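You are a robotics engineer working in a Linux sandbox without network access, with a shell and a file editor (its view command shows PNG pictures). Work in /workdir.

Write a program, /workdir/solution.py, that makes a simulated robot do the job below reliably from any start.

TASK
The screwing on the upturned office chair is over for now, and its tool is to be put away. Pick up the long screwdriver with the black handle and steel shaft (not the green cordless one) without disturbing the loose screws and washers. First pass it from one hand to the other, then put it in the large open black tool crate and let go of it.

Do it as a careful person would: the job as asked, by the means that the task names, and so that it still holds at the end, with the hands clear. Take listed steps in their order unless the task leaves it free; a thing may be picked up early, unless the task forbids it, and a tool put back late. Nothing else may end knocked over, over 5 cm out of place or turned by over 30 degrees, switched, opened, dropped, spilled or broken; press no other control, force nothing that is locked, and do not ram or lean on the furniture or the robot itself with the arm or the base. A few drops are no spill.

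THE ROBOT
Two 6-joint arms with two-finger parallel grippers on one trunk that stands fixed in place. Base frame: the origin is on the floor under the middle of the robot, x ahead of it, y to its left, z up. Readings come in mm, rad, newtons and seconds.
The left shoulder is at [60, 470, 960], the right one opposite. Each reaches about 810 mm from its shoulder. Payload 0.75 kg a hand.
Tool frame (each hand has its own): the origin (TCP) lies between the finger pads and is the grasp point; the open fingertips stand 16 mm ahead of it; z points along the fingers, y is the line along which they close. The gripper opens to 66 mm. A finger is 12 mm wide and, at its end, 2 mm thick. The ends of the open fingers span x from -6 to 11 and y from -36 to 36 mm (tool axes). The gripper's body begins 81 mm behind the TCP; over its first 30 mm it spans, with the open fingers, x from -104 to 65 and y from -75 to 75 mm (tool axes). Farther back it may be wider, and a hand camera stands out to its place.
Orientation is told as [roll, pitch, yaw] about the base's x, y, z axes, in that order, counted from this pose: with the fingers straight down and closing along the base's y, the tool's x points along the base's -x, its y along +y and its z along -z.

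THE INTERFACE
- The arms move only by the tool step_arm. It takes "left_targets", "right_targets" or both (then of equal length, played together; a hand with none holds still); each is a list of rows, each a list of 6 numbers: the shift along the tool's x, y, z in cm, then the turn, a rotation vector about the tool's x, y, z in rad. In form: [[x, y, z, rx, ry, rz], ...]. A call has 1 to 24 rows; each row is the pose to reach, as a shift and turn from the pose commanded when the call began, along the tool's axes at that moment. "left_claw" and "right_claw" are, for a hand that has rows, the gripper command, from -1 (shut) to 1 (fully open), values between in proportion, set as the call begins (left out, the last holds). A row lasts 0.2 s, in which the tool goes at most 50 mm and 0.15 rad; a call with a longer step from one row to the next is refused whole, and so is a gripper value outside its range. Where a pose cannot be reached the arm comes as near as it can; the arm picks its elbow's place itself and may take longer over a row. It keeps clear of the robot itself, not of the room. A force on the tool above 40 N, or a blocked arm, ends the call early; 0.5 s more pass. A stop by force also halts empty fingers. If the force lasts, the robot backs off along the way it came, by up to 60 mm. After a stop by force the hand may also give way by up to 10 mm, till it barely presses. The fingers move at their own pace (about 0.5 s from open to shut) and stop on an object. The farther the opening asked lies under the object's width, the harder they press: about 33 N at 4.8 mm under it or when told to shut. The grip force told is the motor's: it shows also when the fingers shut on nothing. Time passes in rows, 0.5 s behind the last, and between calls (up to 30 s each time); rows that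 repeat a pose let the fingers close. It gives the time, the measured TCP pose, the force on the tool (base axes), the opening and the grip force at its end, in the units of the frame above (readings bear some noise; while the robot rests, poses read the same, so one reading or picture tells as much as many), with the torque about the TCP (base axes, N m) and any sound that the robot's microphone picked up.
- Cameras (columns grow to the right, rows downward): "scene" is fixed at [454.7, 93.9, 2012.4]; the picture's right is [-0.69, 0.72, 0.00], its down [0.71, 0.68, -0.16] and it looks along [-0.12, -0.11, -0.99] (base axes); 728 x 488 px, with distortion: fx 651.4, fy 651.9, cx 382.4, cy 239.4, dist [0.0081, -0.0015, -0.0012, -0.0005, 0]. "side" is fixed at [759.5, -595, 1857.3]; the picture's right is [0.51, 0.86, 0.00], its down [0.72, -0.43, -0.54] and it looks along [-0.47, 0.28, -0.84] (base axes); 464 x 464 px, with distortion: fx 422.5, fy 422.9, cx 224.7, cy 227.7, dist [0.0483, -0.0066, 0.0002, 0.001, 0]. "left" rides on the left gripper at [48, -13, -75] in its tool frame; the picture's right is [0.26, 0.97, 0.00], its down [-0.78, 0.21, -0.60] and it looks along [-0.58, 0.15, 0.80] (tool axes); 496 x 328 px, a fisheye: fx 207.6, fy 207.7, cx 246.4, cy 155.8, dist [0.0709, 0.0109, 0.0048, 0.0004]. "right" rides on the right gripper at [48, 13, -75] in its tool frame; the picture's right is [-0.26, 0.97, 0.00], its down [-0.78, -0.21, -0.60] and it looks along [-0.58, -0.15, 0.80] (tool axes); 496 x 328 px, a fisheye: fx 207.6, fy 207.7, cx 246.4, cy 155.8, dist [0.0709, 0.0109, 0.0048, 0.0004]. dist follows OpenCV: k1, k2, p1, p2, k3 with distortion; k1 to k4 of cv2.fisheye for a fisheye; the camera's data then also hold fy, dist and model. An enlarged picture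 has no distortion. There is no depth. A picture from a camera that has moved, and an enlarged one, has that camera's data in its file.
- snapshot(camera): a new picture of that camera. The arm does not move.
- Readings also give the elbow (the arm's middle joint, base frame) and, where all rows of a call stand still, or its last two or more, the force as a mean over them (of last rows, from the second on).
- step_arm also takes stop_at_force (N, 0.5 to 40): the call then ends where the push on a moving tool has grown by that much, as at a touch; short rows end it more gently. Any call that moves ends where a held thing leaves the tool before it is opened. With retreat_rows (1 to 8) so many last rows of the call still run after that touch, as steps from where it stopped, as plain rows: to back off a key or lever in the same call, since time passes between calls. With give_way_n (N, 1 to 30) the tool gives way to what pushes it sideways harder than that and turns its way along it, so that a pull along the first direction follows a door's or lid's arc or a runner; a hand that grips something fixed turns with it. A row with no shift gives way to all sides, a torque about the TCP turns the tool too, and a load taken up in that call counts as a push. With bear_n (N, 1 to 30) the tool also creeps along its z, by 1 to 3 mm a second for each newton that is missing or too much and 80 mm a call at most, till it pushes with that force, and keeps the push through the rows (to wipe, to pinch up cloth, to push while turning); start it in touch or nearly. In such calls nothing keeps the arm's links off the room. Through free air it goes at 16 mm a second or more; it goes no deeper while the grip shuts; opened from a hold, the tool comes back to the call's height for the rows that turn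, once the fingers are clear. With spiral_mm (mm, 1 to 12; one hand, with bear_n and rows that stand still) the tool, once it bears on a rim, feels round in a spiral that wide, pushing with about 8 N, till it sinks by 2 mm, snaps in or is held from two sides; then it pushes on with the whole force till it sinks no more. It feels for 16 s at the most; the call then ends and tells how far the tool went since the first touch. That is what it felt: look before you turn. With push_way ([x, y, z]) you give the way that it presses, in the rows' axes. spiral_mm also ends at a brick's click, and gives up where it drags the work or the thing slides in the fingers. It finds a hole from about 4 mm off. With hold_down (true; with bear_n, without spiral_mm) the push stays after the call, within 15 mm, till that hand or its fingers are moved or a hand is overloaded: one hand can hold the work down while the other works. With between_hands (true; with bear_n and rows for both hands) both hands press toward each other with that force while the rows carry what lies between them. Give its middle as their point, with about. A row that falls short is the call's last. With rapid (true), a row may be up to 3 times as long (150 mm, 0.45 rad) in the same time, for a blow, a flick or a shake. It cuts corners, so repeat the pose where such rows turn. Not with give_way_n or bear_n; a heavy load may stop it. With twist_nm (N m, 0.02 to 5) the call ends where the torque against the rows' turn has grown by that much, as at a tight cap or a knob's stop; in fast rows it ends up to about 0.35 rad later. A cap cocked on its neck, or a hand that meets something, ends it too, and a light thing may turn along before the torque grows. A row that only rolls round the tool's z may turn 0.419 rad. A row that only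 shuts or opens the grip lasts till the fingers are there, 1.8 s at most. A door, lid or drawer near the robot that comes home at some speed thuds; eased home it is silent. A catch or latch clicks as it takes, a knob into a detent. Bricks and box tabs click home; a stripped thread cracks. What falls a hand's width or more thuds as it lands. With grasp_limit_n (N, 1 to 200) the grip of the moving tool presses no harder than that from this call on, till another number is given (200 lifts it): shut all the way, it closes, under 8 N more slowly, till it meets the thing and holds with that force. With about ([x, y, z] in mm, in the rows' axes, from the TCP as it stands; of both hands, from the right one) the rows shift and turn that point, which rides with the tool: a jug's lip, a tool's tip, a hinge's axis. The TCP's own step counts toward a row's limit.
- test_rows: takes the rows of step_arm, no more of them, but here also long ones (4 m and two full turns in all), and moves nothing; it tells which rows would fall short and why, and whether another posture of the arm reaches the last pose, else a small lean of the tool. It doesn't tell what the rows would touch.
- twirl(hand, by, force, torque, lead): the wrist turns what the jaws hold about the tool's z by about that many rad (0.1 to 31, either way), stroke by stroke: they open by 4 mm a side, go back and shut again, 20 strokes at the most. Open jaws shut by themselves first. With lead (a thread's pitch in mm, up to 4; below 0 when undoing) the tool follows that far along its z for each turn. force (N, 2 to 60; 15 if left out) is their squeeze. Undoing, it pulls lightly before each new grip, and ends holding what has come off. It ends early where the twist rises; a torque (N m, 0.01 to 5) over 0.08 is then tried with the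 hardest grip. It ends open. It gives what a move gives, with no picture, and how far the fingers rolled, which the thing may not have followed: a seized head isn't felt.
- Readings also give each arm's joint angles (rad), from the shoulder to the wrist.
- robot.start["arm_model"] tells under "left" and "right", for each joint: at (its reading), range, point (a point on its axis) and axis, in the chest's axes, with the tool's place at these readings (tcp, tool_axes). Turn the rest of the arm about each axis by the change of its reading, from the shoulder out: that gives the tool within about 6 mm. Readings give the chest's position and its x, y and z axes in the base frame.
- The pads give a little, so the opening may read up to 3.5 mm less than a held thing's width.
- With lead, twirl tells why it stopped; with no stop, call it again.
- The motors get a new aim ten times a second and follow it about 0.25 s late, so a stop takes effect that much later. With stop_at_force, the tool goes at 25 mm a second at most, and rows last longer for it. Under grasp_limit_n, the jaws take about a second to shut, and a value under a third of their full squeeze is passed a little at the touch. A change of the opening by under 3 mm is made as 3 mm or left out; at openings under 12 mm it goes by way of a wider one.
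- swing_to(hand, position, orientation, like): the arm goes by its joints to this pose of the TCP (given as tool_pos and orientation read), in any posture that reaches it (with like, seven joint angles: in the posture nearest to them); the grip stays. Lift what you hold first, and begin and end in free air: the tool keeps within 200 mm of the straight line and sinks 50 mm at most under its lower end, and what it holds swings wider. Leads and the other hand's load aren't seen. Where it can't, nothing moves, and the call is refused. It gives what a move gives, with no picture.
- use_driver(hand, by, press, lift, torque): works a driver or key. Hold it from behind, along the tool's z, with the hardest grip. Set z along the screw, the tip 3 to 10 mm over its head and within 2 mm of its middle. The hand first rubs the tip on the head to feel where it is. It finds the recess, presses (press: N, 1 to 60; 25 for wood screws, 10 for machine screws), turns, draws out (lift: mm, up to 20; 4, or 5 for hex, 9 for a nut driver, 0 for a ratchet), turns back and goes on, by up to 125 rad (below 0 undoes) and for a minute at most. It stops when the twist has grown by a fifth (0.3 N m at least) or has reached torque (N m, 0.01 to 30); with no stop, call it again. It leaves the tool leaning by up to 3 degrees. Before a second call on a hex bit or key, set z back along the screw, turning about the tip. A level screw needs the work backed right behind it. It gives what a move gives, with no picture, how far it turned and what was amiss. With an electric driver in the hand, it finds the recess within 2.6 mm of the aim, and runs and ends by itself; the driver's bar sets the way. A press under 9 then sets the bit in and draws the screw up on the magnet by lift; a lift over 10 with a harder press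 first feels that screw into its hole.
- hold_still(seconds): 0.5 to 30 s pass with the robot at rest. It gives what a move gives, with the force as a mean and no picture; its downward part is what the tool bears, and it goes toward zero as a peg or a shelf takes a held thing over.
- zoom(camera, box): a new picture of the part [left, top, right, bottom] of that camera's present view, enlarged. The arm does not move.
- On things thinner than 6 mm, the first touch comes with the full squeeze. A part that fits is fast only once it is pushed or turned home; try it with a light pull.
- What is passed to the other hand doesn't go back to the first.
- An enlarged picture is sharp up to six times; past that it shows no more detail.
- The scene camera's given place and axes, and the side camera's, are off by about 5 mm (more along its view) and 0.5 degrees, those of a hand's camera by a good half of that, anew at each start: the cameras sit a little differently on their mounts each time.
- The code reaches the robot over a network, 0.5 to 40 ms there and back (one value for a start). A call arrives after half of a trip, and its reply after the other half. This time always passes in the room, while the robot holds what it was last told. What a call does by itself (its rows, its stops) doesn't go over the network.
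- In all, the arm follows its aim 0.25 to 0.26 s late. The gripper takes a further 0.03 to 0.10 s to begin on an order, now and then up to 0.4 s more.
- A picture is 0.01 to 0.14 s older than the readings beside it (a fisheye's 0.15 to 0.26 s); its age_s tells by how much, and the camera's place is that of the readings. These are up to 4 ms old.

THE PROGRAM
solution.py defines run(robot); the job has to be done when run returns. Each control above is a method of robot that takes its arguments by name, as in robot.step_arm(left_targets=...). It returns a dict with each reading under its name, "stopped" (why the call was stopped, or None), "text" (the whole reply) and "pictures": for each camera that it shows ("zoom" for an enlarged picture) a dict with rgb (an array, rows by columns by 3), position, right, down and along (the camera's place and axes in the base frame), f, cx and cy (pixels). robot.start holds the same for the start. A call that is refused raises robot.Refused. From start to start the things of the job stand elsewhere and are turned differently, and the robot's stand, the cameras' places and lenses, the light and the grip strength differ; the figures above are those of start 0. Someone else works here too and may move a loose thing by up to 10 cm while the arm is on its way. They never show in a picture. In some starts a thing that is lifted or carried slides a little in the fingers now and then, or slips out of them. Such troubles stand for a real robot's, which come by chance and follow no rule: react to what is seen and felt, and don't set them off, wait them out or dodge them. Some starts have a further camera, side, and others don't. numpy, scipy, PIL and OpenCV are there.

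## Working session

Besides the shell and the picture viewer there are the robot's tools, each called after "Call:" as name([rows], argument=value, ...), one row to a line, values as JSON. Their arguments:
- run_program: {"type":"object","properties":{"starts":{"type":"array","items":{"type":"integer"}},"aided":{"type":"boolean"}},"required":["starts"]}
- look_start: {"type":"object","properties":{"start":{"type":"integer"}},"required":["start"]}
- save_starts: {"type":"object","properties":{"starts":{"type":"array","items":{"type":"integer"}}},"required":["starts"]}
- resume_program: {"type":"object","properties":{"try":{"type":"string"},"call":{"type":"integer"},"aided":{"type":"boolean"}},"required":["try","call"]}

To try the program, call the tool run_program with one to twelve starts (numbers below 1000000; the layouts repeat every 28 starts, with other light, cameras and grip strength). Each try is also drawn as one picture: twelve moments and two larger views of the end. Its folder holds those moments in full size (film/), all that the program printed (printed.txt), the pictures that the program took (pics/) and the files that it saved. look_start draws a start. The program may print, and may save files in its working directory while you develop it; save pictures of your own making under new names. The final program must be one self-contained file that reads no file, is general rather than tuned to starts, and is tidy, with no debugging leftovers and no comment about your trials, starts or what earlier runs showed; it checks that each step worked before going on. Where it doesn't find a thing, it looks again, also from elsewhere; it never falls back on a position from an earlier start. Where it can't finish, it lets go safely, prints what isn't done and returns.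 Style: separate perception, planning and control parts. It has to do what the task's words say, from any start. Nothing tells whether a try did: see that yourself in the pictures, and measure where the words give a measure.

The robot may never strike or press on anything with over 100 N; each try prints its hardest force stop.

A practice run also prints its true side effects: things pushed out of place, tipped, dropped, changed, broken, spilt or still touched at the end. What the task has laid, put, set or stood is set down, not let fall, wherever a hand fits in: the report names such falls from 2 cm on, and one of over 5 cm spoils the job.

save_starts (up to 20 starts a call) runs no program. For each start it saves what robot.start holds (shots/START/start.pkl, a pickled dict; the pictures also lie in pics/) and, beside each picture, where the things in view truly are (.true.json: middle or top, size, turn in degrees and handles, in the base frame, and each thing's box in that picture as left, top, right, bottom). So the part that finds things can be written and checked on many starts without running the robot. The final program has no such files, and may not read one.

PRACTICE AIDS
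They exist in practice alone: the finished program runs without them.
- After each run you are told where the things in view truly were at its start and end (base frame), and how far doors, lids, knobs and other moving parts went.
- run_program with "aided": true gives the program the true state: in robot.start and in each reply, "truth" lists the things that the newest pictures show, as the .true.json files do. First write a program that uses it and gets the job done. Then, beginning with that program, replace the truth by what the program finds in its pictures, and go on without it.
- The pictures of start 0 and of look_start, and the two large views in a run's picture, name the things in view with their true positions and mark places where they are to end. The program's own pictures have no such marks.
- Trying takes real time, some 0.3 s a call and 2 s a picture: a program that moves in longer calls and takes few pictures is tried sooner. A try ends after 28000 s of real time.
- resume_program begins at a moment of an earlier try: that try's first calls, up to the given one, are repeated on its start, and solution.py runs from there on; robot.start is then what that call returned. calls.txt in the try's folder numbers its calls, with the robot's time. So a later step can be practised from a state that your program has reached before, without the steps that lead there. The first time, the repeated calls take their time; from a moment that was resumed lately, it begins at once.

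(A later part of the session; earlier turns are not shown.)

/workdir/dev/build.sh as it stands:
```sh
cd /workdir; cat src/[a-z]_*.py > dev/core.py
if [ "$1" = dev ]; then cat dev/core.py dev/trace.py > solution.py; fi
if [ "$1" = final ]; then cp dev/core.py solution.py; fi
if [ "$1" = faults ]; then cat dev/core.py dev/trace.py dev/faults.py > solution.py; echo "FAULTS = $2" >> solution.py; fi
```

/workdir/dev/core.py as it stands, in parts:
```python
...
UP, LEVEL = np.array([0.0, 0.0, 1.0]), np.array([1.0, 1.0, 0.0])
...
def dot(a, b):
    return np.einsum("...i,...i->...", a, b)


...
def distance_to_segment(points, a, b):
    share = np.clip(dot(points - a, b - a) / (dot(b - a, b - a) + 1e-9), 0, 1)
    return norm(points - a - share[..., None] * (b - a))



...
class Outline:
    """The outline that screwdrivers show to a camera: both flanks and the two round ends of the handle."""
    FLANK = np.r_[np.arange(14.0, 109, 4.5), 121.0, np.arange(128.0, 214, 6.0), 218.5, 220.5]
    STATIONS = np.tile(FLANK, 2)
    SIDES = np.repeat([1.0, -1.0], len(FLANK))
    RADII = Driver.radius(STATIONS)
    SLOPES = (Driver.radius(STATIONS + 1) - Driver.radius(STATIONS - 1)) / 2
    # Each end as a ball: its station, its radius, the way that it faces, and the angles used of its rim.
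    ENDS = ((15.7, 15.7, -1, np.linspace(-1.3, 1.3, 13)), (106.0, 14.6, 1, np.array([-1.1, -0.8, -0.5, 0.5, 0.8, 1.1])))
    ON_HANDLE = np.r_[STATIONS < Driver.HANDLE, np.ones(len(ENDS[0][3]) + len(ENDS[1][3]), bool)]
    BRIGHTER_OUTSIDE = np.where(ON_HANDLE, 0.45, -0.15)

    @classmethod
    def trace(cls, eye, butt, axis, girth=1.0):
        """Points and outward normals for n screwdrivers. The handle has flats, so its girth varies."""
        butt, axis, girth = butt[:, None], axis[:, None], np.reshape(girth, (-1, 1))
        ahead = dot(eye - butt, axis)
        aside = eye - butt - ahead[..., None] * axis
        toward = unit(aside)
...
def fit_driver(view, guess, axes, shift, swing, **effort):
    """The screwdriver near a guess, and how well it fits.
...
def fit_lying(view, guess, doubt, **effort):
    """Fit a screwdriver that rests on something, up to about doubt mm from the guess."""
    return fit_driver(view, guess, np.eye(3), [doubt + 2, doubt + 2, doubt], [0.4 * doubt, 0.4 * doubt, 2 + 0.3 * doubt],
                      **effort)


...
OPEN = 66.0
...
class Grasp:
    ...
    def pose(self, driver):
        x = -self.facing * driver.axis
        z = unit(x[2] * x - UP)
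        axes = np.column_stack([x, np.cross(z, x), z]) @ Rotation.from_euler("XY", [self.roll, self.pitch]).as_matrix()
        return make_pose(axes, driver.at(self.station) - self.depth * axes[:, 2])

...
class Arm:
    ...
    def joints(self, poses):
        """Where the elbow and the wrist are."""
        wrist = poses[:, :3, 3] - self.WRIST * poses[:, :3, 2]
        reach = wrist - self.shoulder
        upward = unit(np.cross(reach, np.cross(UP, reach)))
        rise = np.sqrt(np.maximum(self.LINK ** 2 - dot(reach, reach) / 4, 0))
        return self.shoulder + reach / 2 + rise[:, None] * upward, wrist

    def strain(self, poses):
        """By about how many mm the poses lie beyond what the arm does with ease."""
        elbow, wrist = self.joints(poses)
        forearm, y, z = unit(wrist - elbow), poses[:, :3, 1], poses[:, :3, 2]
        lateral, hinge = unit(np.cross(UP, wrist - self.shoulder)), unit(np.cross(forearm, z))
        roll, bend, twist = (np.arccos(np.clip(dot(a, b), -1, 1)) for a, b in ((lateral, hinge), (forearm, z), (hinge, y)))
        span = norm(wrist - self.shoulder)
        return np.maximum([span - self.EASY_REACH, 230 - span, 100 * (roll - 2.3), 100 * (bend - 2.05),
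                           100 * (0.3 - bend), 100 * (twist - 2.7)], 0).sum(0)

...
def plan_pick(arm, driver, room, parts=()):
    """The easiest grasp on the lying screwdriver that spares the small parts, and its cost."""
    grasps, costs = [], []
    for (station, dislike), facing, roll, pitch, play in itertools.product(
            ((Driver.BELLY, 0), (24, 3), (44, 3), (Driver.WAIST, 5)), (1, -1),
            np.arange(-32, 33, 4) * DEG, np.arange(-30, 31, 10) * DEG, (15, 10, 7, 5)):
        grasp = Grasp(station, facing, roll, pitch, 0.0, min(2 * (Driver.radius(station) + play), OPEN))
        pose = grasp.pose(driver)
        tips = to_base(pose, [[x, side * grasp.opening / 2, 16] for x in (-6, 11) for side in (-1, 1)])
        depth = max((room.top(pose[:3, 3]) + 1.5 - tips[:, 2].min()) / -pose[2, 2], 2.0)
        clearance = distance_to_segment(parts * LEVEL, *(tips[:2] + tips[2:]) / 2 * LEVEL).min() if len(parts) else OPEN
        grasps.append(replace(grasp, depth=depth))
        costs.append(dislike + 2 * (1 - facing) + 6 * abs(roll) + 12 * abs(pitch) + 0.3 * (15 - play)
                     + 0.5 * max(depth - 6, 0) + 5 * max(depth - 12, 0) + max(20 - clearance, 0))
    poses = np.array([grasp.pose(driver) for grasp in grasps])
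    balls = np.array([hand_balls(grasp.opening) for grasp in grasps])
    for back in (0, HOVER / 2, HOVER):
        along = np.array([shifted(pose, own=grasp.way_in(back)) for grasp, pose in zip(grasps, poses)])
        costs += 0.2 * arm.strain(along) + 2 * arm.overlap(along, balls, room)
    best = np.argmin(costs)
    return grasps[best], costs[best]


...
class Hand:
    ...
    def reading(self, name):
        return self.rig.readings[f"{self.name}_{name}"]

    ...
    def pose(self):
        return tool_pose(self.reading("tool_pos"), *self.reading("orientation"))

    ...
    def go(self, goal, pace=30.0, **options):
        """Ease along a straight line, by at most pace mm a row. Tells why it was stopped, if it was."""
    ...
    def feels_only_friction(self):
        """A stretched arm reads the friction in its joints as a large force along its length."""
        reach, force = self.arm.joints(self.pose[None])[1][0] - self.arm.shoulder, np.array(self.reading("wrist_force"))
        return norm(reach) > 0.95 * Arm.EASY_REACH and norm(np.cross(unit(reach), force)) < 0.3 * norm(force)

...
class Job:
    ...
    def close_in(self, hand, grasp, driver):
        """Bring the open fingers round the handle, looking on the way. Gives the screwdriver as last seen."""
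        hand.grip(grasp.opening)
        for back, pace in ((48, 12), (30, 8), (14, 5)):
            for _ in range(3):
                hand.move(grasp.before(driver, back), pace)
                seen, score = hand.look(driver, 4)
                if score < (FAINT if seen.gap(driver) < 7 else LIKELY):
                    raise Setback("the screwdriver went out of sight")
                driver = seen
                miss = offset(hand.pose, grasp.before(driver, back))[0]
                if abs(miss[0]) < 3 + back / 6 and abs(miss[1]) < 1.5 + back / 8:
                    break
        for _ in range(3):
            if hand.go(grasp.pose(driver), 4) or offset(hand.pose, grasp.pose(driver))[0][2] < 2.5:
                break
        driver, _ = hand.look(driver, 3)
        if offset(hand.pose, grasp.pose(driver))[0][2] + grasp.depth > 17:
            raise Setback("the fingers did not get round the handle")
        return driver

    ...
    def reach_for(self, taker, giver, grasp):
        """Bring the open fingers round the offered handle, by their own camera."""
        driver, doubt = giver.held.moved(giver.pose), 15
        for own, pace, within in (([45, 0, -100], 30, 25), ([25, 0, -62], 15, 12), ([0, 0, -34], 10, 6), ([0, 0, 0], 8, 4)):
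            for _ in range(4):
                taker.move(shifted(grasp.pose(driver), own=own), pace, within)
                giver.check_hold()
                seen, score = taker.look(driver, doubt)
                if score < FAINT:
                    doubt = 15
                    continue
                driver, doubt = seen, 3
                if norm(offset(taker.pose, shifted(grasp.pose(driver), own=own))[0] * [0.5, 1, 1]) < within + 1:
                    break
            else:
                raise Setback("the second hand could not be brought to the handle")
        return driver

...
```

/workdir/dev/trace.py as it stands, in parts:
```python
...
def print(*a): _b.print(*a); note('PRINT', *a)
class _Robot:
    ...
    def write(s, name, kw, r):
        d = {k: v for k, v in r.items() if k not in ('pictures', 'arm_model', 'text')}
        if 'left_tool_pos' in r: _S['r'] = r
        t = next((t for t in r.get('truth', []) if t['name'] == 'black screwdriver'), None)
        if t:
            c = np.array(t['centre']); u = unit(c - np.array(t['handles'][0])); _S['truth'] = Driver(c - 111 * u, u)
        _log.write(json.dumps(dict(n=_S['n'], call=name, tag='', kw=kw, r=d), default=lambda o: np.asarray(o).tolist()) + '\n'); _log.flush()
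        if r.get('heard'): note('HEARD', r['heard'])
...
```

```bash
cd /workdir && cat > dev/t17.py <<'EOF'
import sys,re,glob,json,numpy as np
sys.path.insert(0,'/workdir/dev')
from core import *
for run in sorted(glob.glob('runs/009_*')+glob.glob('runs/01[0126789]_*')+glob.glob('runs/02*')):
    try: t=open(run+'/trace.txt').read().splitlines()
    except: continue
    i=next((k for k,l in enumerate(t) if 'grip 0 ->' in l or 'did not get round' in l),None)
    if i is None: continue
    j=max(k for k in range(i) if ' fit ' in t[k]); gos=[]; k=j-1
    while ' to [' in t[k]: gos.insert(0,t[k]); k-=1
    errs=[re.search(r'err \[(.*?)\].*F \[(.*?)\]',g).groups() for g in gos]
    m=re.search(r'fit (\S+) \[(.*?)\].* s(\d+) y(\S+) z(\S+)',t[j]); n=int(t[j][:3])
    tz=''
    L=[json.loads(l) for l in open(run+'/log.jsonl')]
    d=next(l for l in L if l['n']==n); s=next((x for x in d['r'].get('truth',[]) if x['name']=='black screwdriver'),None)
    pp=[l for l in t[:i] if 'plan_pick -1' in l][-1]
    print(run[5:], 'roll',re.search(r'roll (\S+)',pp)[1],'d',re.search(r'depth (\S+)',pp)[1],'| seenZ',m[2].split()[2],'y',m[4],'z',m[5],'| ez/Fz',' '.join('%s/%s'%(e.split()[2],f.split()[2]) for e,f in errs), '|',t[i][4:].split('F')[0][-12:])
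EOF
sh dev/build.sh; python dev/t17.py
```

```text
009_start10 roll -20 d 11.1 | seenZ 843. y -0.9 z 10.6 | ez/Fz 1.1/-0. | > 31.4 33.0 
009_start11 roll -8 d 6.9 | seenZ 837. y -0.9 z 8.2 | ez/Fz -0.4/4. | > 33.8 27.7 
009_start13 roll -20 d 11.1 | seenZ 842. y 0.9 z 10.4 | ez/Fz 0.1/2. | > 31.5 30.0 
009_start15 roll 0 d 2.1 | seenZ 831. y -0.1 z 10.1 | ez/Fz 5.4/14. 5.4/17. 5.3/22. | > 33.0 31.3 
009_start16 roll 0 d 2.1 | seenZ 835. y -0.7 z 6.5 | ez/Fz 6./13. 5.7/17. 5.7/16. | > 33.2 32.0 
009_start17 roll -16 d 11.6 | seenZ 840. y 0.2 z 11.9 | ez/Fz -0.4/2. | > 33.0 32.4 
009_start18 roll -12 d 9.2 | seenZ 835. y -2.6 z 11.9 | ez/Fz 3./6. 2.3/8. | > 33.0 32.6 
009_start8 roll 0 d 2.1 | seenZ 841. y -1.4 z 5.0 | ez/Fz 0.7/6. | > 34.1 22.8 
010_start19 roll -12 d 9.2 | seenZ 844. y 0.3 z 8.0 | ez/Fz -1.6/4. | > 34.4 30.2 
010_start20 roll -8 d 6.9 | seenZ 840. y 0.5 z 6.2 | ez/Fz -1./5. | > 33.9 32.0 
010_start22 roll -8 d 6.9 | seenZ 831. y -2.8 z 13.9 | ez/Fz 6.6/14. 6.6/14. 6.6/14. | > 32.8 33.1 
010_start23 roll -8 d 6.9 | seenZ 842. y 0.9 z 5.5 | ez/Fz -0.5/1. | > 34.1 33.0 
010_start24 roll -16 d 11.6 | seenZ 833. y -1.6 z 16.3 | ez/Fz 4.8/7. 4.8/16. 4.9/12. | > 32.3 31.9 
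010_start25 roll 0 d 2.1 | seenZ 839. y -0.3 z 1.4 | ez/Fz 1.8/10. | > 32.5 27.0 
010_start26 roll -4 d 4.5 | seenZ 841. y 0.9 z 5.9 | ez/Fz 0.1/5. | > 34.2 21.8 
010_start27 roll -12 d 9.2 | seenZ 838. y -3.3 z 13.6 | ez/Fz 1.1/4. | > 34.0 25.2 
011_start101 roll -12 d 9.2 | seenZ 840. y -0.6 z 10.4 | ez/Fz 0.5/1. | > 33.5 33.4 
011_start1100 roll 0 d 2.1 | seenZ 840. y -1.0 z 2.6 | ez/Fz -0./7. | > 33.1 20.0 
011_start434 roll -20 d 11.1 | seenZ 840. y 0.9 z 8.2 | ez/Fz -1.5/1. | > 32.2 25.1 
011_start545 roll -16 d 11.6 | seenZ 840. y -0.5 z 14.7 | ez/Fz 2.2/2. | > 32.2 20.3 
011_start656 roll -16 d 11.6 | seenZ 839. y -0.3 z 12.2 | ez/Fz 1.6/2. | > 33.2 31.1 
011_start767 roll -8 d 6.9 | seenZ 840. y 3.7 z 5.6 | ez/Fz -1.5/5. | > 34.5 32.6 
011_start878 roll -16 d 11.6 | seenZ 839. y -2.2 z 13.4 | ez/Fz 0.6/0. | > 33.1 33.0 
011_start989 roll -20 d 11.1 | seenZ 844. y -2.1 z 12.1 | ez/Fz 0.1/-1. | > 32.0 29.3 
012_start28 roll 0 d 2.1 | seenZ 834. y -1.2 z 6.1 | ez/Fz 4.4/12. 4.2/13. 4.1/14. | > 32.7 27.4 
012_start29 roll -4 d 4.5 | seenZ 839. y 1.0 z 5.0 | ez/Fz 3.5/5. -2.4/-0. | > 33.2 24.2 
012_start30 roll -4 d 4.5 | seenZ 839. y 2.7 z 3.6 | ez/Fz -0.9/6. | > 33.2 33.0 
012_start31 roll 0 d 2.1 | seenZ 836. y -0.0 z 4.2 | ez/Fz 0.7/11. | > 32.5 32.7 
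012_start32 roll -8 d 6.9 | seenZ 840. y 1.0 z 6.4 | ez/Fz 3.4/7. -2.7/5. | > 34.2 32.9 
012_start33 roll -20 d 11.1 | seenZ 845. y 2.8 z 10.6 | ez/Fz 4.1/5. -1.6/4. | > 31.6 26.1 
016_start34 roll -12 d 8.6 | seenZ 836. y -1.1 z 11.8 | ez/Fz 2.8/8. 2.6/12. 2.6/11. | > 33.3 27.8 
016_start35 roll -20 d 11.1 | seenZ 847. y 1.7 z 11.0 | ez/Fz 0.8/1. | > 32.1 32.1 
016_start36 roll 0 d 2.1 | seenZ 837. y -0.4 z 4.8 | ez/Fz -0.5/11. | > 32.6 27.3 
016_start37 roll -24 d 11.5 | seenZ 840. y -1.7 z 12.0 | ez/Fz 1.1/0. | > 30.7 28.6 
016_start38 roll -16 d 10.7 | seenZ 844. y -0.1 z 9.7 | ez/Fz -1.3/1. | > 33.0 33.2 
017_start39 roll -8 d 6.5 | seenZ 834. y -0.4 z 11.0 | ez/Fz 3.5/8. 3.5/9. 3.4/11. | > 33.1 33.2 
017_start40 roll -16 d 10.7 | seenZ 835. y -2.2 z 14.9 | ez/Fz 2.6/2. 2.3/7. | > 32.6 33.1 
017_start41 roll -16 d 10.7 | seenZ 841. y -0.9 z 9.1 | ez/Fz 0.9/1. | > 31.8 32.5 
017_start42 roll -16 d 10.7 | seenZ 836. y 1.7 z 13.8 | ez/Fz 1./7. | > 32.6 32.7 
018_start59 roll 0 d 2.1 | seenZ 846. y 0.5 z 4.2 | ez/Fz 2.1/5. | > 35.1 32.0 
018_start67 roll -8 d 6.5 | seenZ 839. y -1.1 z 6.0 | ez/Fz 3./4. 0./4. | > 33.6 25.9 
018_start70 roll -16 d 10.7 | seenZ 832. y -2.0 z 17.9 | ez/Fz 7.9/10. 7.7/20. 8./-0. |  the handle.
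```

```bash
cd /workdir && python - <<'EOF'
def sub(p, pairs):
    s=open(p).read()
    for a,b in pairs:
        assert a in s,(p,a)
        s=s.replace(a,b)
    open(p,'w').write(s)
sub('src/g_control.py',[
('''        for _ in range(3):
            if hand.go(grasp.pose(driver), 4)''','''        for _ in range(2):
            if hand.go(grasp.pose(driver), 4)'''),
('''+ grasp.depth > 17:''','''+ grasp.depth > 23:'''),
('''        reach, force = self.arm.joints(self.pose[None])[1][0] - self.arm.shoulder, np.array(self.reading("wrist_force"))
''','''        _, wrist = self.arm.joints(self.pose[None])
        reach, force = wrist[0] - self.arm.shoulder, np.array(self.reading("wrist_force"))
'''),
('''        for own, pace, within in (([45, 0, -100], 30, 25), ([25, 0, -62], 15, 12), ([0, 0, -34], 10, 6), ([0, 0, 0], 8, 4)):
''','''        stages = ([45, 0, -100], 30, 25), ([25, 0, -62], 15, 12), ([0, 0, -34], 10, 6), ([0, 0, 0], 8, 4)
        for own, pace, within in stages:
'''),
])
sub('src/f_plan.py',[
('''        roll, bend, twist = (np.arccos(np.clip(dot(a, b), -1, 1)) for a, b in ((lateral, hinge), (forearm, z), (hinge, y)))
''','''        roll, bend, twist = np.arccos(np.clip([dot(lateral, hinge), dot(forearm, z), dot(hinge, y)], -1, 1))
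'''),
('''        clearance = distance_to_segment(parts * LEVEL, *(tips[:2] + tips[2:]) / 2 * LEVEL).min() if len(parts) else OPEN
''','''        sweep = (tips[:2] + tips[2:]) / 2 * LEVEL
        clearance = distance_to_segment(parts * LEVEL, *sweep).min() if len(parts) else OPEN
'''),
])
sub('src/d_see_driver.py',[
('''    ENDS = ((15.7, 15.7, -1, np.linspace(-1.3, 1.3, 13)), (106.0, 14.6, 1, np.array([-1.1, -0.8, -0.5, 0.5, 0.8, 1.1])))
''','''    ENDS = ((15.7, 15.7, -1, np.linspace(-1.3, 1.3, 13)),
            (106.0, 14.6, 1, np.array([-1.1, -0.8, -0.5, 0.5, 0.8, 1.1])))
'''),
])
sub('src/e_search.py',[
('''    return fit_driver(view, guess, np.eye(3), [doubt + 2, doubt + 2, doubt], [0.4 * doubt, 0.4 * doubt, 2 + 0.3 * doubt],
                      **effort)
''','''    shift, swing = [doubt + 2, doubt + 2, doubt], [0.4 * doubt, 0.4 * doubt, 2 + 0.3 * doubt]
    return fit_driver(view, guess, np.eye(3), shift, swing, **effort)
'''),
])
EOF
cat > dev/build.sh <<'EOF'
cd /workdir
python - <<'PY'
import glob
open('dev/core.py','w').write('\n\n\n'.join(open(p).read().strip('\n') for p in sorted(glob.glob('src/[a-z]_*.py')))+'\n')
PY
if [ "$1" = dev ]; then cat dev/core.py dev/trace.py > solution.py; fi
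if [ "$1" = final ]; then cp dev/core.py solution.py; fi
if [ "$1" = faults ]; then cat dev/core.py dev/trace.py dev/faults.py > solution.py; echo "FAULTS = $2" >> solution.py; fi
EOF
sh dev/build.sh dev; awk 'length>120{print FILENAME": "FNR": "length}' dev/core.py; python -m pyflakes dev/core.py 2>&1 | head; python -m pycodestyle --max-line-length=120 dev/core.py 2>&1 | head -3; python - <<'EOF'
import ast,re
s=open('/workdir/dev/core.py').read(); t=ast.parse(s)
names=set()
for n in ast.walk(t):
    if isinstance(n,(ast.FunctionDef,ast.ClassDef)): names.add(n.name)
    if isinstance(n,ast.Name) and isinstance(n.ctx,ast.Store): names.add(n.id)
    if isinstance(n,ast.arg): names.add(n.arg)
    if isinstance(n,ast.Attribute) and isinstance(n.ctx,ast.Store): names.add(n.attr)
print([n for n in names if len(re.findall(r'\b'+n+r'\b',s))<2])
print(len(s.splitlines()))
EOF
```

```text
python3.13: No module named pyflakes
python3.13: No module named pycodestyle
['run']
1199
```

Call:
run_program(starts=[2000,2001,2002,2003,2004,2005,2006,2007,2008,2009], aided=false)

```text
start 2000: the program ran to its end; ended at 129 s after 62 calls; force stops 0; side effects: none; picture: runs/019_start2000/film.png
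truly, at the start (base frame, mm): black screwdriver middle [693.0, -370.0, 838.0], turned -147.0 degrees; open tool crate middle [370.0, 76.0, 800.0], turned -84.0 degrees; castor middle [647.0, -54.0, 1269.0], turned -90.0 degrees; wheels of the front left castor middle [647.0, -56.0, 1282.0], turned to -0.0 degrees (shut 0.0, open 360.0)
truly, at the end (base frame, mm): black screwdriver middle [379.0, 84.0, 767.0], turned 11.0 degrees; open tool crate middle [370.0, 76.0, 800.0], turned -84.0 degrees; cross-head screw middle [563.0, 442.0, 758.0], turned -114.0 degrees; cross-head screw middle [563.0, 400.0, 758.0], turned -82.0 degrees; cross-head screw middle [568.0, 424.0, 758.0], turned -126.0 degrees; scrap of clear wrapping film middle [616.0, -425.0, 830.0], its own corners [[596.0, -388.0, 825.0], [586.0, -456.0, 825.0], [635.0, -459.0, 825.0], [644.0, -400.0, 825.0]], 87% lying open; cross-head screw middle [573.0, 375.0, 758.0], turned 174.0 degrees; red screw tray middle [580.0, 410.0, 762.0], turned -90.0 degrees; washer middle [568.0, 530.0, 755.0], turned -90.0 degrees; cross-head screw middle [592.0, 419.0, 758.0], turned 140.0 degrees; cross-head screw middle [601.0, 377.0, 758.0], turned -54.0 degrees; washer middle [592.0, 528.0, 755.0], turned -90.0 degrees; blue washer tray middle [580.0, 570.0, 762.0], turned -90.0 degrees; castor middle [596.0, -415.0, 1268.0], turned -90.0 degrees; wheels of the front right castor middle [596.0, -417.0, 1282.0], turned to 0.0 degrees (shut 0.0, open 360.0)
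truly, parts that move: wheels of the front left castor turns from 0 (shut) to 360 (open) degrees: -0 at the start, -0 to -0 on the way, 0 at the end; wheels of the front right castor turns from 0 (shut) to 360 (open) degrees: -0 at the start, -0 to -0 on the way, 0 at the end; left bench drawer slides from 0 (shut) to 330 (open) mm: 0 at the start, 0 to 0 on the way, 0 at the end; front right plate thread slides from 0 (shut) to 0 (open) mm: -0 at the start, -0 to -0 on the way, -0 at the end; tilt tension knob turns from 0 (shut) to 1080 (open) degrees: 360 at the start, 360 to 360 on the way, 360 at the end; tilt housing turns from 0 (shut) to 14 (open) degrees: -0 at the start, -0 to -0 on the way, -0 at the end; front left plate thread slides from 0 (shut) to 0 (open) mm: -0 at the start, -0 to -0 on the way, -0 at the end; right bench drawer slides from 0 (shut) to 330 (open) mm: 0 at the start, 0 to 0 on the way, 0 at the end
Done: the screwdriver was passed to the other hand and lies in the crate.

start 2001: the program ran to its end; ended at 139 s after 68 calls; force stops 0; side effects: none; picture: runs/019_start2001/film.png
truly, at the start (base frame, mm): black screwdriver middle [693.0, -320.0, 838.0], turned -147.0 degrees; open tool crate middle [337.0, 209.0, 800.0], turned 90.0 degrees; castor middle [647.0, -4.0, 1269.0], turned -90.0 degrees; wheels of the front left castor middle [647.0, -6.0, 1282.0], turned to -0.0 degrees (shut 0.0, open 360.0)
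truly, at the end (base frame, mm): black screwdriver middle [325.0, 189.0, 769.0], turned 2.0 degrees; open tool crate middle [337.0, 209.0, 800.0], turned 90.0 degrees; cross-head screw middle [563.0, 450.0, 758.0], turned -82.0 degrees; cross-head screw middle [568.0, 474.0, 758.0], turned -126.0 degrees; cross-head screw middle [573.0, 425.0, 758.0], turned 174.0 degrees; scrap of clear wrapping film middle [616.0, -375.0, 830.0], its own corners [[596.0, -338.0, 825.0], [586.0, -406.0, 825.0], [635.0, -409.0, 825.0], [644.0, -350.0, 825.0]], 87% lying open; red screw tray middle [580.0, 460.0, 762.0], turned -90.0 degrees; cross-head screw middle [592.0, 469.0, 758.0], turned 140.0 degrees; cross-head screw middle [601.0, 427.0, 758.0], turned -54.0 degrees; castor middle [596.0, -365.0, 1268.0], turned -90.0 degrees; wheels of the front right castor middle [596.0, -367.0, 1282.0], turned to -0.0 degrees (shut 0.0, open 360.0); left bench drawer middle [435.0, 546.0, 623.0], slid to 0.0 (shut 0.0, open 330.0); cross-head screw middle [665.0, -415.0, 815.0], turned -90.0 degrees
truly, parts that move: wheels of the front left castor turns from 0 (shut) to 360 (open) degrees: -0 at the start, -0 to -0 on the way, 0 at the end; wheels of the front right castor turns from 0 (shut) to 360 (open) degrees: -0 at the start, -0 to -0 on the way, -0 at the end; left bench drawer slides from 0 (shut) to 330 (open) mm: 0 at the start, 0 to 0 on the way, 0 at the end; front right plate thread slides from 0 (shut) to 0 (open) mm: -0 at the start, -0 to -0 on the way, -0 at the end; tilt tension knob turns from 0 (shut) to 1080 (open) degrees: 360 at the start, 360 to 360 on the way, 360 at the end; tilt housing turns from 0 (shut) to 14 (open) degrees: -0 at the start, -0 to -0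 on the way, -0 at the end; front left plate thread slides from 0 (shut) to 0 (open) mm: -0 at the start, -0 to -0 on the way, -0 at the end; right bench drawer slides from 0 (shut) to 330 (open) mm: 0 at the start, 0 to 0 on the way, 0 at the end
Done: the screwdriver was passed to the other hand and lies in the crate.

start 2002: the program ran to its end; ended at 143 s after 66 calls; force stops 0; side effects: none; picture: runs/019_start2002/film.png
truly, at the start (base frame, mm): black screwdriver middle [693.0, -320.0, 838.0], turned -147.0 degrees; open tool crate middle [321.0, 29.0, 800.0], turned -91.0 degrees; castor middle [596.0, -365.0, 1269.0], turned -90.0 degrees; wheels of the front right castor middle [596.0, -367.0, 1282.0], turned to -0.0 degrees (shut 0.0, open 360.0); castor middle [647.0, -4.0, 1269.0], turned -90.0 degrees; wheels of the front left castor middle [647.0, -6.0, 1282.0], turned to -0.0 degrees (shut 0.0, open 360.0); scrap of clear wrapping film middle [616.0, -375.0, 830.0], its own corners [[596.0, -338.0, 825.0], [586.0, -407.0, 825.0], [635.0, -409.0, 825.0], [644.0, -351.0, 825.0]], 87% lying open
truly, at the end (base frame, mm): black screwdriver middle [306.0, 34.0, 767.0], turned 5.0 degrees; open tool crate middle [321.0, 29.0, 800.0], turned -91.0 degrees; cross-head screw middle [563.0, 450.0, 758.0], turned -82.0 degrees; cross-head screw middle [563.0, 492.0, 758.0], turned -114.0 degrees; cross-head screw middle [568.0, 474.0, 758.0], turned -126.0 degrees; cross-head screw middle [574.0, 424.0, 758.0], turned 174.0 degrees; scrap of clear wrapping film middle [616.0, -375.0, 830.0], its own corners [[596.0, -338.0, 825.0], [586.0, -407.0, 825.0], [635.0, -409.0, 825.0], [644.0, -351.0, 825.0]], 87% lying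 open; red screw tray middle [580.0, 460.0, 762.0], turned -90.0 degrees; front right castor socket middle [596.0, -349.0, 1230.0], turned to 0.0 degrees (shut 0.0, open 360.0); cross-head screw middle [592.0, 468.0, 758.0], turned 140.0 degrees; washer middle [568.0, 579.0, 755.0], turned -90.0 degrees; cross-head screw middle [601.0, 427.0, 758.0], turned -54.0 degrees; washer middle [563.0, 606.0, 755.0], turned -90.0 degrees; washer middle [558.0, 627.0, 755.0], turned -90.0 degrees; castor middle [596.0, -365.0, 1268.0], turned -90.0 degrees; wheels of the front right castor middle [596.0, -367.0, 1282.0], turned to -0.0 degrees (shut 0.0, open 360.0)
truly, parts that move: wheels of the front right castor turns from 0 (shut) to 360 (open) degrees: -0 at the start, -0 to -0 on the way, -0 at the end; wheels of the front left castor turns from 0 (shut) to 360 (open) degrees: -0 at the start, -0 to -0 on the way, -0 at the end; front right castor socket turns from 0 (shut) to 360 (open) degrees: 0 at the start, 0 to 0 on the way, 0 at the end; tilt tension knob turns from 0 (shut) to 1080 (open) degrees: 360 at the start, 360 to 360 on the way, 360 at the end; front right plate thread slides from 0 (shut) to 0 (open) mm: -0 at the start, -0 to -0 on the way, -0 at the end; tilt housing turns from 0 (shut) to 14 (open) degrees: -0 at the start, -0 to -0 on the way, -0 at the end; front left plate thread slides from 0 (shut) to 0 (open) mm: -0 at the start, -0 to -0 on the way, -0 at the end; right bench drawer slides from 0 (shut) to 330 (open) mm: 0 at the start, 0 to 0 on the way, 0 at the end
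Done: the screwdriver was passed to the other hand and lies in the crate.

start 2003: the program ran to its end; ended at 138 s after 66 calls; force stops 0; side effects: none; picture: runs/019_start2003/film.png
truly, at the start (base frame, mm): black screwdriver middle [593.0, -320.0, 838.0], turned -147.0 degrees; open tool crate middle [325.0, 238.0, 800.0], turned -84.0 degrees; castor middle [547.0, -4.0, 1269.0], turned -90.0 degrees; wheels of the front left castor middle [547.0, -6.0, 1282.0], turned to -0.0 degrees (shut 0.0, open 360.0); cross-head screw middle [658.0, -10.0, 815.0], turned -90.0 degrees; long cross-head screw middle [606.0, -158.0, 829.0], turned -37.0 degrees; cross-head screw middle [604.0, -181.0, 829.0], turned -62.0 degrees; cross-head screw middle [615.0, -187.0, 829.0], turned -78.0 degrees
truly, at the end (base frame, mm): black screwdriver middle [334.0, 242.0, 767.0], turned 9.0 degrees; open tool crate middle [325.0, 238.0, 800.0], turned -84.0 degrees; scrap of clear wrapping film middle [516.0, -375.0, 830.0], its own corners [[496.0, -338.0, 825.0], [486.0, -407.0, 825.0], [535.0, -409.0, 825.0], [544.0, -351.0, 825.0]], 87% lying open; cross-head screw middle [463.0, 450.0, 758.0], turned -82.0 degrees; cross-head screw middle [463.0, 492.0, 758.0], turned -114.0 degrees; cross-head screw middle [468.0, 474.0, 758.0], turned -126.0 degrees; cross-head screw middle [474.0, 424.0, 758.0], turned 174.0 degrees; front right castor socket middle [496.0, -349.0, 1230.0], turned to 0.0 degrees (shut 0.0, open 360.0); red screw tray middle [480.0, 460.0, 762.0], turned -90.0 degrees; cross-head screw middle [492.0, 468.0, 758.0], turned 140.0 degrees; cross-head screw middle [501.0, 427.0, 758.0], turned -54.0 degrees; washer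 middle [468.0, 579.0, 755.0], turned -90.0 degrees; cross-head screw middle [565.0, -415.0, 815.0], turned -90.0 degrees; castor middle [496.0, -365.0, 1268.0], turned -90.0 degrees; wheels of the front right castor middle [496.0, -367.0, 1282.0], turned to -0.0 degrees (shut 0.0, open 360.0); washer middle [463.0, 606.0, 755.0], turned -90.0 degrees
truly, parts that move: wheels of the front left castor turns from 0 (shut) to 360 (open) degrees: -0 at the start, -0 to -0 on the way, 0 at the end; wheels of the front right castor turns from 0 (shut) to 360 (open) degrees: -0 at the start, -0 to -0 on the way, -0 at the end; front right castor socket turns from 0 (shut) to 360 (open) degrees: 0 at the start, 0 to 0 on the way, 0 at the end; tilt tension knob turns from 0 (shut) to 1080 (open) degrees: 360 at the start, 360 to 360 on the way, 360 at the end; front right plate thread slides from 0 (shut) to 0 (open) mm: -0 at the start, -0 to -0 on the way, -0 at the end; tilt housing turns from 0 (shut) to 14 (open) degrees: -0 at the start, -0 to -0 on the way, -0 at the end; front left plate thread slides from 0 (shut) to 0 (open) mm: -0 at the start, -0 to -0 on the way, -0 at the end; driver bit turns from 0 (shut) to 360 (open) degrees: 0 at the start, 0 to 0 on the way, 0 at the end
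Done: the screwdriver was passed to the other hand and lies in the crate.

start 2004: the program ran to its end; ended at 139 s after 66 calls; force stops 0; side effects: none; picture: runs/019_start2004/film.png
truly, at the start (base frame, mm): black screwdriver middle [593.0, -320.0, 838.0], turned -147.0 degrees; open tool crate middle [343.0, 173.0, 800.0], turned -86.0 degrees; castor middle [547.0, -4.0, 1269.0], turned -90.0 degrees; wheels of the front left castor middle [547.0, -6.0, 1282.0], turned to -0.0 degrees (shut 0.0, open 360.0); cross-head screw middle [658.0, -10.0, 815.0], turned -90.0 degrees; long cross-head screw middle [606.0, -158.0, 829.0], turned -37.0 degrees; cross-head screw middle [604.0, -181.0, 829.0], turned -62.0 degrees
truly, at the end (base frame, mm): black screwdriver middle [345.0, 167.0, 767.0], turned 2.0 degrees; open tool crate middle [343.0, 173.0, 800.0], turned -86.0 degrees; scrap of clear wrapping film middle [516.0, -375.0, 830.0], its own corners [[496.0, -338.0, 825.0], [486.0, -407.0, 825.0], [535.0, -409.0, 825.0], [544.0, -351.0, 825.0]], 87% lying open; cross-head screw middle [463.0, 450.0, 758.0], turned -82.0 degrees; cross-head screw middle [463.0, 492.0, 758.0], turned -114.0 degrees; cross-head screw middle [468.0, 474.0, 758.0], turned -126.0 degrees; cross-head screw middle [474.0, 424.0, 758.0], turned 174.0 degrees; front right castor socket middle [496.0, -349.0, 1230.0], turned to 0.0 degrees (shut 0.0, open 360.0); red screw tray middle [480.0, 460.0, 762.0], turned -90.0 degrees; cross-head screw middle [492.0, 468.0, 758.0], turned 140.0 degrees; cross-head screw middle [501.0, 427.0, 758.0], turned -54.0 degrees; washer middle [468.0, 579.0, 755.0], turned -90.0 degrees; cross-head screw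 middle [565.0, -415.0, 815.0], turned -90.0 degrees; castor middle [496.0, -365.0, 1268.0], turned -90.0 degrees; washer middle [463.0, 606.0, 755.0], turned -90.0 degrees; wheels of the front right castor middle [496.0, -367.0, 1282.0], turned to -0.0 degrees (shut 0.0, open 360.0)
truly, parts that move: wheels of the front left castor turns from 0 (shut) to 360 (open) degrees: -0 at the start, -0 to -0 on the way, -0 at the end; wheels of the front right castor turns from 0 (shut) to 360 (open) degrees: -0 at the start, -0 to -0 on the way, -0 at the end; front right castor socket turns from 0 (shut) to 360 (open) degrees: 0 at the start, 0 to 0 on the way, 0 at the end; front right plate thread slides from 0 (shut) to 0 (open) mm: -0 at the start, -0 to -0 on the way, -0 at the end; tilt tension knob turns from 0 (shut) to 1080 (open) degrees: 360 at the start, 360 to 360 on the way, 360 at the end; tilt housing turns from 0 (shut) to 14 (open) degrees: -0 at the start, -0 to -0 on the way, -0 at the end; front left plate thread slides from 0 (shut) to 0 (open) mm: -0 at the start, -0 to -0 on the way, -0 at the end; driver bit turns from 0 (shut) to 360 (open) degrees: 0 at the start, 0 to 0 on the way, 0 at the end
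Done: the screwdriver was passed to the other hand and lies in the crate.

start 2005: the program ran to its end; ended at 135 s after 67 calls; force stops 0; side effects: none; picture: runs/019_start2005/film.png
truly, at the start (base frame, mm): black screwdriver middle [693.0, -370.0, 838.0], turned -147.0 degrees; open tool crate middle [416.0, 34.0, 800.0], turned -91.0 degrees; front right castor socket middle [596.0, -399.0, 1230.0], turned to 0.0 degrees (shut 0.0, open 360.0); castor middle [596.0, -415.0, 1269.0], turned -90.0 degrees; wheels of the front right castor middle [596.0, -417.0, 1282.0], turned to -0.0 degrees (shut 0.0, open 360.0); scrap of clear wrapping film middle [616.0, -425.0, 830.0], its own corners [[596.0, -388.0, 825.0], [586.0, -457.0, 825.0], [635.0, -459.0, 825.0], [644.0, -401.0, 825.0]], 87% lying open; cross-head screw middle [704.0, -231.0, 829.0], turned -62.0 degrees; cross-head screw middle [715.0, -237.0, 829.0], turned -78.0 degrees; washer middle [719.0, -249.0, 826.0], turned -90.0 degrees; castor middle [647.0, -54.0, 1269.0], turned -90.0 degrees; long cross-head screw middle [706.0, -208.0, 829.0], turned -37.0 degrees; wheels of the front left castor middle [647.0, -56.0, 1282.0], turned to -0.0 degrees (shut 0.0, open 360.0)
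truly, at the end (base frame, mm): black screwdriver middle [412.0, 45.0, 767.0], turned 2.0 degrees; open tool crate middle [416.0, 34.0, 800.0], turned -91.0 degrees; cross-head screw middle [563.0, 442.0, 758.0], turned -114.0 degrees; cross-head screw middle [563.0, 400.0, 758.0], turned -82.0 degrees; cross-head screw middle [568.0, 424.0, 758.0], turned -126.0 degrees; scrap of clear wrapping film middle [616.0, -425.0, 830.0], its own corners [[596.0, -388.0, 825.0], [586.0, -457.0, 825.0], [635.0, -459.0, 825.0], [644.0, -401.0, 825.0]], 87% lying open; front right castor socket middle [596.0, -399.0, 1230.0], turned to 0.0 degrees (shut 0.0, open 360.0); cross-head screw middle [574.0, 374.0, 758.0], turned 174.0 degrees; red screw tray middle [580.0, 410.0, 762.0], turned -90.0 degrees; cross-head screw middle [592.0, 418.0, 758.0], turned 140.0 degrees; cross-head screw middle [601.0, 377.0, 758.0], turned -54.0 degrees; castor middle [596.0, -415.0, 1268.0], turned -90.0 degrees; wheels of the front right castor middle [596.0, -417.0, 1282.0], turned to -0.0 degrees (shut 0.0, open 360.0)
truly, parts that move: front right castor socket turns from 0 (shut) to 360 (open) degrees: 0 at the start, 0 to 0 on the way, 0 at the end; wheels of the front right castor turns from 0 (shut) to 360 (open) degrees: -0 at the start, -0 to -0 on the way, -0 at the end; wheels of the front left castor turns from 0 (shut) to 360 (open) degrees: -0 at the start, -0 to -0 on the way, -0 at the end; left bench drawer slides from 0 (shut) to 330 (open) mm: 0 at the start, 0 to 0 on the way, 0 at the end; tilt tension knob turns from 0 (shut) to 1080 (open) degrees: 360 at the start, 360 to 360 on the way, 360 at the end; front right plate thread slides from 0 (shut) to 0 (open)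 mm: -0 at the start, -0 to -0 on the way, -0 at the end; tilt housing turns from 0 (shut) to 14 (open) degrees: -0 at the start, -0 to -0 on the way, -0 at the end; front left plate thread slides from 0 (shut) to 0 (open) mm: -0 at the start, -0 to -0 on the way, -0 at the end
Done: the screwdriver was passed to the other hand and lies in the crate.

start 2006: the program ran to its end; ended at 131 s after 63 calls; force stops 0; side effects: none; picture: runs/019_start2006/film.png
truly, at the start (base frame, mm): black screwdriver middle [693.0, -370.0, 838.0], turned -147.0 degrees; open tool crate middle [371.0, 137.0, 800.0], turned -82.0 degrees; castor middle [647.0, -54.0, 1269.0], turned -90.0 degrees; wheels of the front left castor middle [647.0, -56.0, 1282.0], turned to -0.0 degrees (shut 0.0, open 360.0)
truly, at the end (base frame, mm): black screwdriver middle [369.0, 124.0, 769.0], turned 12.0 degrees; open tool crate middle [371.0, 137.0, 800.0], turned -82.0 degrees; cross-head screw middle [563.0, 400.0, 758.0], turned -82.0 degrees; scrap of clear wrapping film middle [616.0, -425.0, 830.0], its own corners [[596.0, -388.0, 825.0], [586.0, -456.0, 825.0], [635.0, -459.0, 825.0], [644.0, -400.0, 825.0]], 87% lying open; cross-head screw middle [573.0, 375.0, 758.0], turned 174.0 degrees; red screw tray middle [580.0, 410.0, 762.0], turned -90.0 degrees; washer middle [568.0, 530.0, 755.0], turned -90.0 degrees; washer middle [563.0, 556.0, 755.0], turned -90.0 degrees; washer middle [558.0, 577.0, 755.0], turned -90.0 degrees; cross-head screw middle [601.0, 377.0, 758.0], turned -54.0 degrees; washer middle [585.0, 551.0, 755.0], turned -90.0 degrees; washer middle [564.0, 599.0, 755.0], turned -90.0 degrees; blue washer tray middle [580.0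, 570.0, 762.0], turned -90.0 degrees; castor middle [596.0, -415.0, 1268.0], turned -90.0 degrees; wheels of the front right castor middle [596.0, -417.0, 1282.0], turned to -0.0 degrees (shut 0.0, open 360.0); left bench drawer middle [435.0, 496.0, 623.0], slid to 0.0 (shut 0.0, open 330.0)
truly, parts that move: wheels of the front left castor turns from 0 (shut) to 360 (open) degrees: -0 at the start, -0 to -0 on the way, -0 at the end; wheels of the front right castor turns from 0 (shut) to 360 (open) degrees: -0 at the start, -0 to -0 on the way, -0 at the end; left bench drawer slides from 0 (shut) to 330 (open) mm: 0 at the start, 0 to 0 on the way, 0 at the end; tilt tension knob turns from 0 (shut) to 1080 (open) degrees: 360 at the start, 360 to 360 on the way, 360 at the end; tilt housing turns from 0 (shut) to 14 (open) degrees: -0 at the start, -0 to -0 on the way, -0 at the end; front left plate thread slides from 0 (shut) to 0 (open) mm: -0 at the start, -0 to -0 on the way, -0 at the end; front right plate thread slides from 0 (shut) to 0 (open) mm: -0 at the start, -0 to -0 on the way, -0 at the end; right bench drawer slides from 0 (shut) to 330 (open) mm: 0 at the start, 0 to 0 on the way, 0 at the end
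Done: the screwdriver was passed to the other hand and lies in the crate.

start 2007: the program ran to its end; ended at 176 s after 90 calls; force stops 0; side effects: none; picture: runs/019_start2007/film.png
truly, at the start (base frame, mm): black screwdriver middle [693.0, -370.0, 838.0], turned -147.0 degrees; open tool crate middle [363.0, 139.0, 800.0], turned -76.0 degrees; castor middle [647.0, -54.0, 1269.0], turned -90.0 degrees; wheels of the front left castor middle [647.0, -56.0, 1282.0], turned to -0.0 degrees (shut 0.0, open 360.0)
truly, at the end (base frame, mm): black screwdriver middle [372.0, 143.0, 767.0], turned 18.0 degrees; open tool crate middle [363.0, 139.0, 800.0], turned -76.0 degrees; cross-head screw middle [563.0, 442.0, 758.0], turned -114.0 degrees; cross-head screw middle [563.0, 400.0, 758.0], turned -82.0 degrees; scrap of clear wrapping film middle [616.0, -425.0, 830.0], its own corners [[596.0, -388.0, 825.0], [586.0, -457.0, 825.0], [635.0, -459.0, 825.0], [644.0, -401.0, 825.0]], 87% lying open; cross-head screw middle [568.0, 424.0, 758.0], turned -126.0 degrees; cross-head screw middle [574.0, 374.0, 758.0], turned 174.0 degrees; red screw tray middle [580.0, 410.0, 762.0], turned -90.0 degrees; washer middle [568.0, 529.0, 755.0], turned -90.0 degrees; washer middle [563.0, 556.0, 755.0], turned -90.0 degrees; cross-head screw middle [592.0, 418.0, 758.0], turned 140.0 degrees; washer middle [558.0, 577.0, 755.0], turned -90.0 degrees; cross-head screw middle [601.0, 377.0, 758.0], turned -54.0 degrees; castor middle [596.0, -415.0, 1268.0], turned -90.0 degrees; washer middle [592.0, 528.0, 755.0], turned -90.0 degrees; washer middle [585.0, 551.0, 755.0], turned -90.0 degrees
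truly, parts that move: wheels of the front left castor turns from 0 (shut) to 360 (open) degrees: -0 at the start, -0 to -0 on the way, -0 at the end; wheels of the front right castor turns from 0 (shut) to 360 (open) degrees: -0 at the start, -0 to -0 on the way, -0 at the end; front right castor socket turns from 0 (shut) to 360 (open) degrees: 0 at the start, 0 to 0 on the way, 0 at the end; tilt tension knob turns from 0 (shut) to 1080 (open) degrees: 360 at the start, 360 to 360 on the way, 360 at the end; front right plate thread slides from 0 (shut) to 0 (open) mm: -0 at the start, -0 to -0 on the way, -0 at the end; tilt housing turns from 0 (shut) to 14 (open) degrees: -0 at the start, -0 to -0 on the way, -0 at the end; front left plate thread slides from 0 (shut) to 0 (open) mm: -0 at the start, -0 to -0 on the way, -0 at the end; right bench drawer slides from 0 (shut) to 330 (open) mm: 0 at the start, 0 to 0 on the way, 0 at the end
Setback: the right hand cannot get at the screwdriver.
Setback: the right hand cannot get at the screwdriver.
Done: the screwdriver was passed to the other hand and lies in the crate.

start 2008: the program ran to its end; ended at 138 s after 66 calls; force stops 0; side effects: none; picture: runs/019_start2008/film.png
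truly, at the start (base frame, mm): black screwdriver middle [643.0, -370.0, 838.0], turned -147.0 degrees; open tool crate middle [316.0, 67.0, 800.0], turned 91.0 degrees; castor middle [546.0, -415.0, 1269.0], turned -90.0 degrees; wheels of the front right castor middle [546.0, -417.0, 1282.0], turned to -0.0 degrees (shut 0.0, open 360.0); castor middle [597.0, -54.0, 1269.0], turned -90.0 degrees; wheels of the front left castor middle [597.0, -56.0, 1282.0], turned to -0.0 degrees (shut 0.0, open 360.0); cross-head screw middle [708.0, -60.0, 815.0], turned -90.0 degrees; long cross-head screw middle [656.0, -208.0, 829.0], turned -37.0 degrees; right bench drawer middle [384.0, -121.0, 623.0], slid to 0.0 (shut 0.0, open 330.0)
truly, at the end (base frame, mm): black screwdriver middle [312.0, 68.0, 769.0], turned 3.0 degrees; open tool crate middle [316.0, 67.0, 800.0], turned 91.0 degrees; scrap of clear wrapping film middle [566.0, -425.0, 830.0], its own corners [[546.0, -388.0, 825.0], [536.0, -457.0, 825.0], [585.0, -459.0, 825.0], [594.0, -401.0, 825.0]], 87% lying open; cross-head screw middle [513.0, 442.0, 758.0], turned -114.0 degrees; cross-head screw middle [513.0, 400.0, 758.0], turned -82.0 degrees; front right castor socket middle [546.0, -399.0, 1230.0], turned to 0.0 degrees (shut 0.0, open 360.0); cross-head screw middle [518.0, 424.0, 758.0], turned -126.0 degrees; cross-head screw middle [524.0, 374.0, 758.0], turned 174.0 degrees; red screw tray middle [530.0, 410.0, 762.0], turned -90.0 degrees; washer middle [518.0, 529.0, 755.0], turned -90.0 degrees; cross-head screw middle [542.0, 418.0, 758.0], turned 140.0 degrees; washer middle [513.0, 556.0, 755.0], turned -90.0 degrees; washer middle [508.0, 577.0, 755.0], turned -90.0 degrees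; cross-head screw middle [551.0, 377.0, 758.0], turned -54.0 degrees; castor middle [546.0, -415.0, 1268.0], turned -90.0 degrees; washer middle [542.0, 528.0, 755.0], turned -90.0 degrees
truly, parts that move: wheels of the front right castor turns from 0 (shut) to 360 (open) degrees: -0 at the start, -0 to -0 on the way, -0 at the end; wheels of the front left castor turns from 0 (shut) to 360 (open) degrees: -0 at the start, -0 to -0 on the way, -0 at the end; right bench drawer slides from 0 (shut) to 330 (open) mm: 0 at the start, 0 to 0 on the way, 0 at the end; front right castor socket turns from 0 (shut) to 360 (open) degrees: 0 at the start, 0 to 0 on the way, 0 at the end; tilt tension knob turns from 0 (shut) to 1080 (open) degrees: 360 at the start, 360 to 360 on the way, 360 at the end; front right plate thread slides from 0 (shut) to 0 (open) mm: -0 at the start, -0 to -0 on the way, -0 at the end; tilt housing turns from 0 (shut) to 14 (open) degrees: -0 at the start, -0 to -0 on the way, -0 at the end; front left plate thread slides from 0 (shut) to 0 (open) mm: -0 at the start, -0 to -0 on the way, -0 at the end
Done: the screwdriver was passed to the other hand and lies in the crate.

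start 2009: the program ran to its end; ended at 135 s after 65 calls; force stops 0; side effects: none; picture: runs/019_start2009/film.png
truly, at the start (base frame, mm): black screwdriver middle [643.0, -320.0, 838.0], turned -147.0 degrees; open tool crate middle [360.0, 58.0, 800.0], turned 87.0 degrees; left front armrest thread middle [575.0, 0.0, 790.0], slid to -0.0 (shut 0.0, open 0.0); castor middle [597.0, -4.0, 1269.0], turned -90.0 degrees; wheels of the front left castor middle [597.0, -6.0, 1282.0], turned to -0.0 degrees (shut 0.0, open 360.0); cross-head screw middle [708.0, -10.0, 815.0], turned -90.0 degrees; long cross-head screw middle [656.0, -158.0, 829.0], turned -37.0 degrees; right bench drawer middle [385.0, -71.0, 623.0], slid to 0.0 (shut 0.0, open 330.0)
truly, at the end (base frame, mm): black screwdriver middle [350.0, 68.0, 769.0], turned 180.0 degrees; open tool crate middle [360.0, 58.0, 800.0], turned 87.0 degrees; cross-head screw middle [513.0, 450.0, 758.0], turned -82.0 degrees; scrap of clear wrapping film middle [566.0, -375.0, 830.0], its own corners [[546.0, -338.0, 825.0], [536.0, -407.0, 825.0], [585.0, -409.0, 825.0], [594.0, -351.0, 825.0]], 87% lying open; cross-head screw middle [513.0, 492.0, 758.0], turned -114.0 degrees; cross-head screw middle [518.0, 474.0, 758.0], turned -126.0 degrees; cross-head screw middle [524.0, 424.0, 758.0], turned 174.0 degrees; red screw tray middle [530.0, 460.0, 762.0], turned -90.0 degrees; cross-head screw middle [542.0, 468.0, 758.0], turned 140.0 degrees; cross-head screw middle [551.0, 427.0, 758.0], turned -54.0 degrees; castor middle [546.0, -365.0, 1268.0], turned -90.0 degrees; wheels of the front right castor middle [546.0, -367.0, 1282.0], turned to -0.0 degrees (shut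 0.0, open 360.0); cross-head screw middle [615.0, -415.0, 815.0], turned -90.0 degrees; blue washer tray middle [530.0, 620.0, 762.0], turned -90.0 degrees
truly, parts that move: left front armrest thread slides from 0 (shut) to 0 (open) mm: -0 at the start, -0 to -0 on the way, -0 at the end; wheels of the front left castor turns from 0 (shut) to 360 (open) degrees: -0 at the start, -0 to -0 on the way, -0 at the end; right bench drawer slides from 0 (shut) to 330 (open) mm: 0 at the start, 0 to 0 on the way, 0 at the end; wheels of the front right castor turns from 0 (shut) to 360 (open) degrees: -0 at the start, -0 to -0 on the way, -0 at the end; front right plate thread slides from 0 (shut) to 0 (open) mm: -0 at the start, -0 to -0 on the way, -0 at the end; tilt tension knob turns from 0 (shut) to 1080 (open) degrees: 360 at the start, 360 to 360 on the way, 360 at the end; tilt housing turns from 0 (shut) to 14 (open) degrees: -0 at the start, -0 to -0 on the way, -0 at the end; front left plate thread slides from 0 (shut) to 0 (open) mm: -0 at the start, -0 to -0 on the way, -0 at the end
Done: the screwdriver was passed to the other hand and lies in the crate.
```

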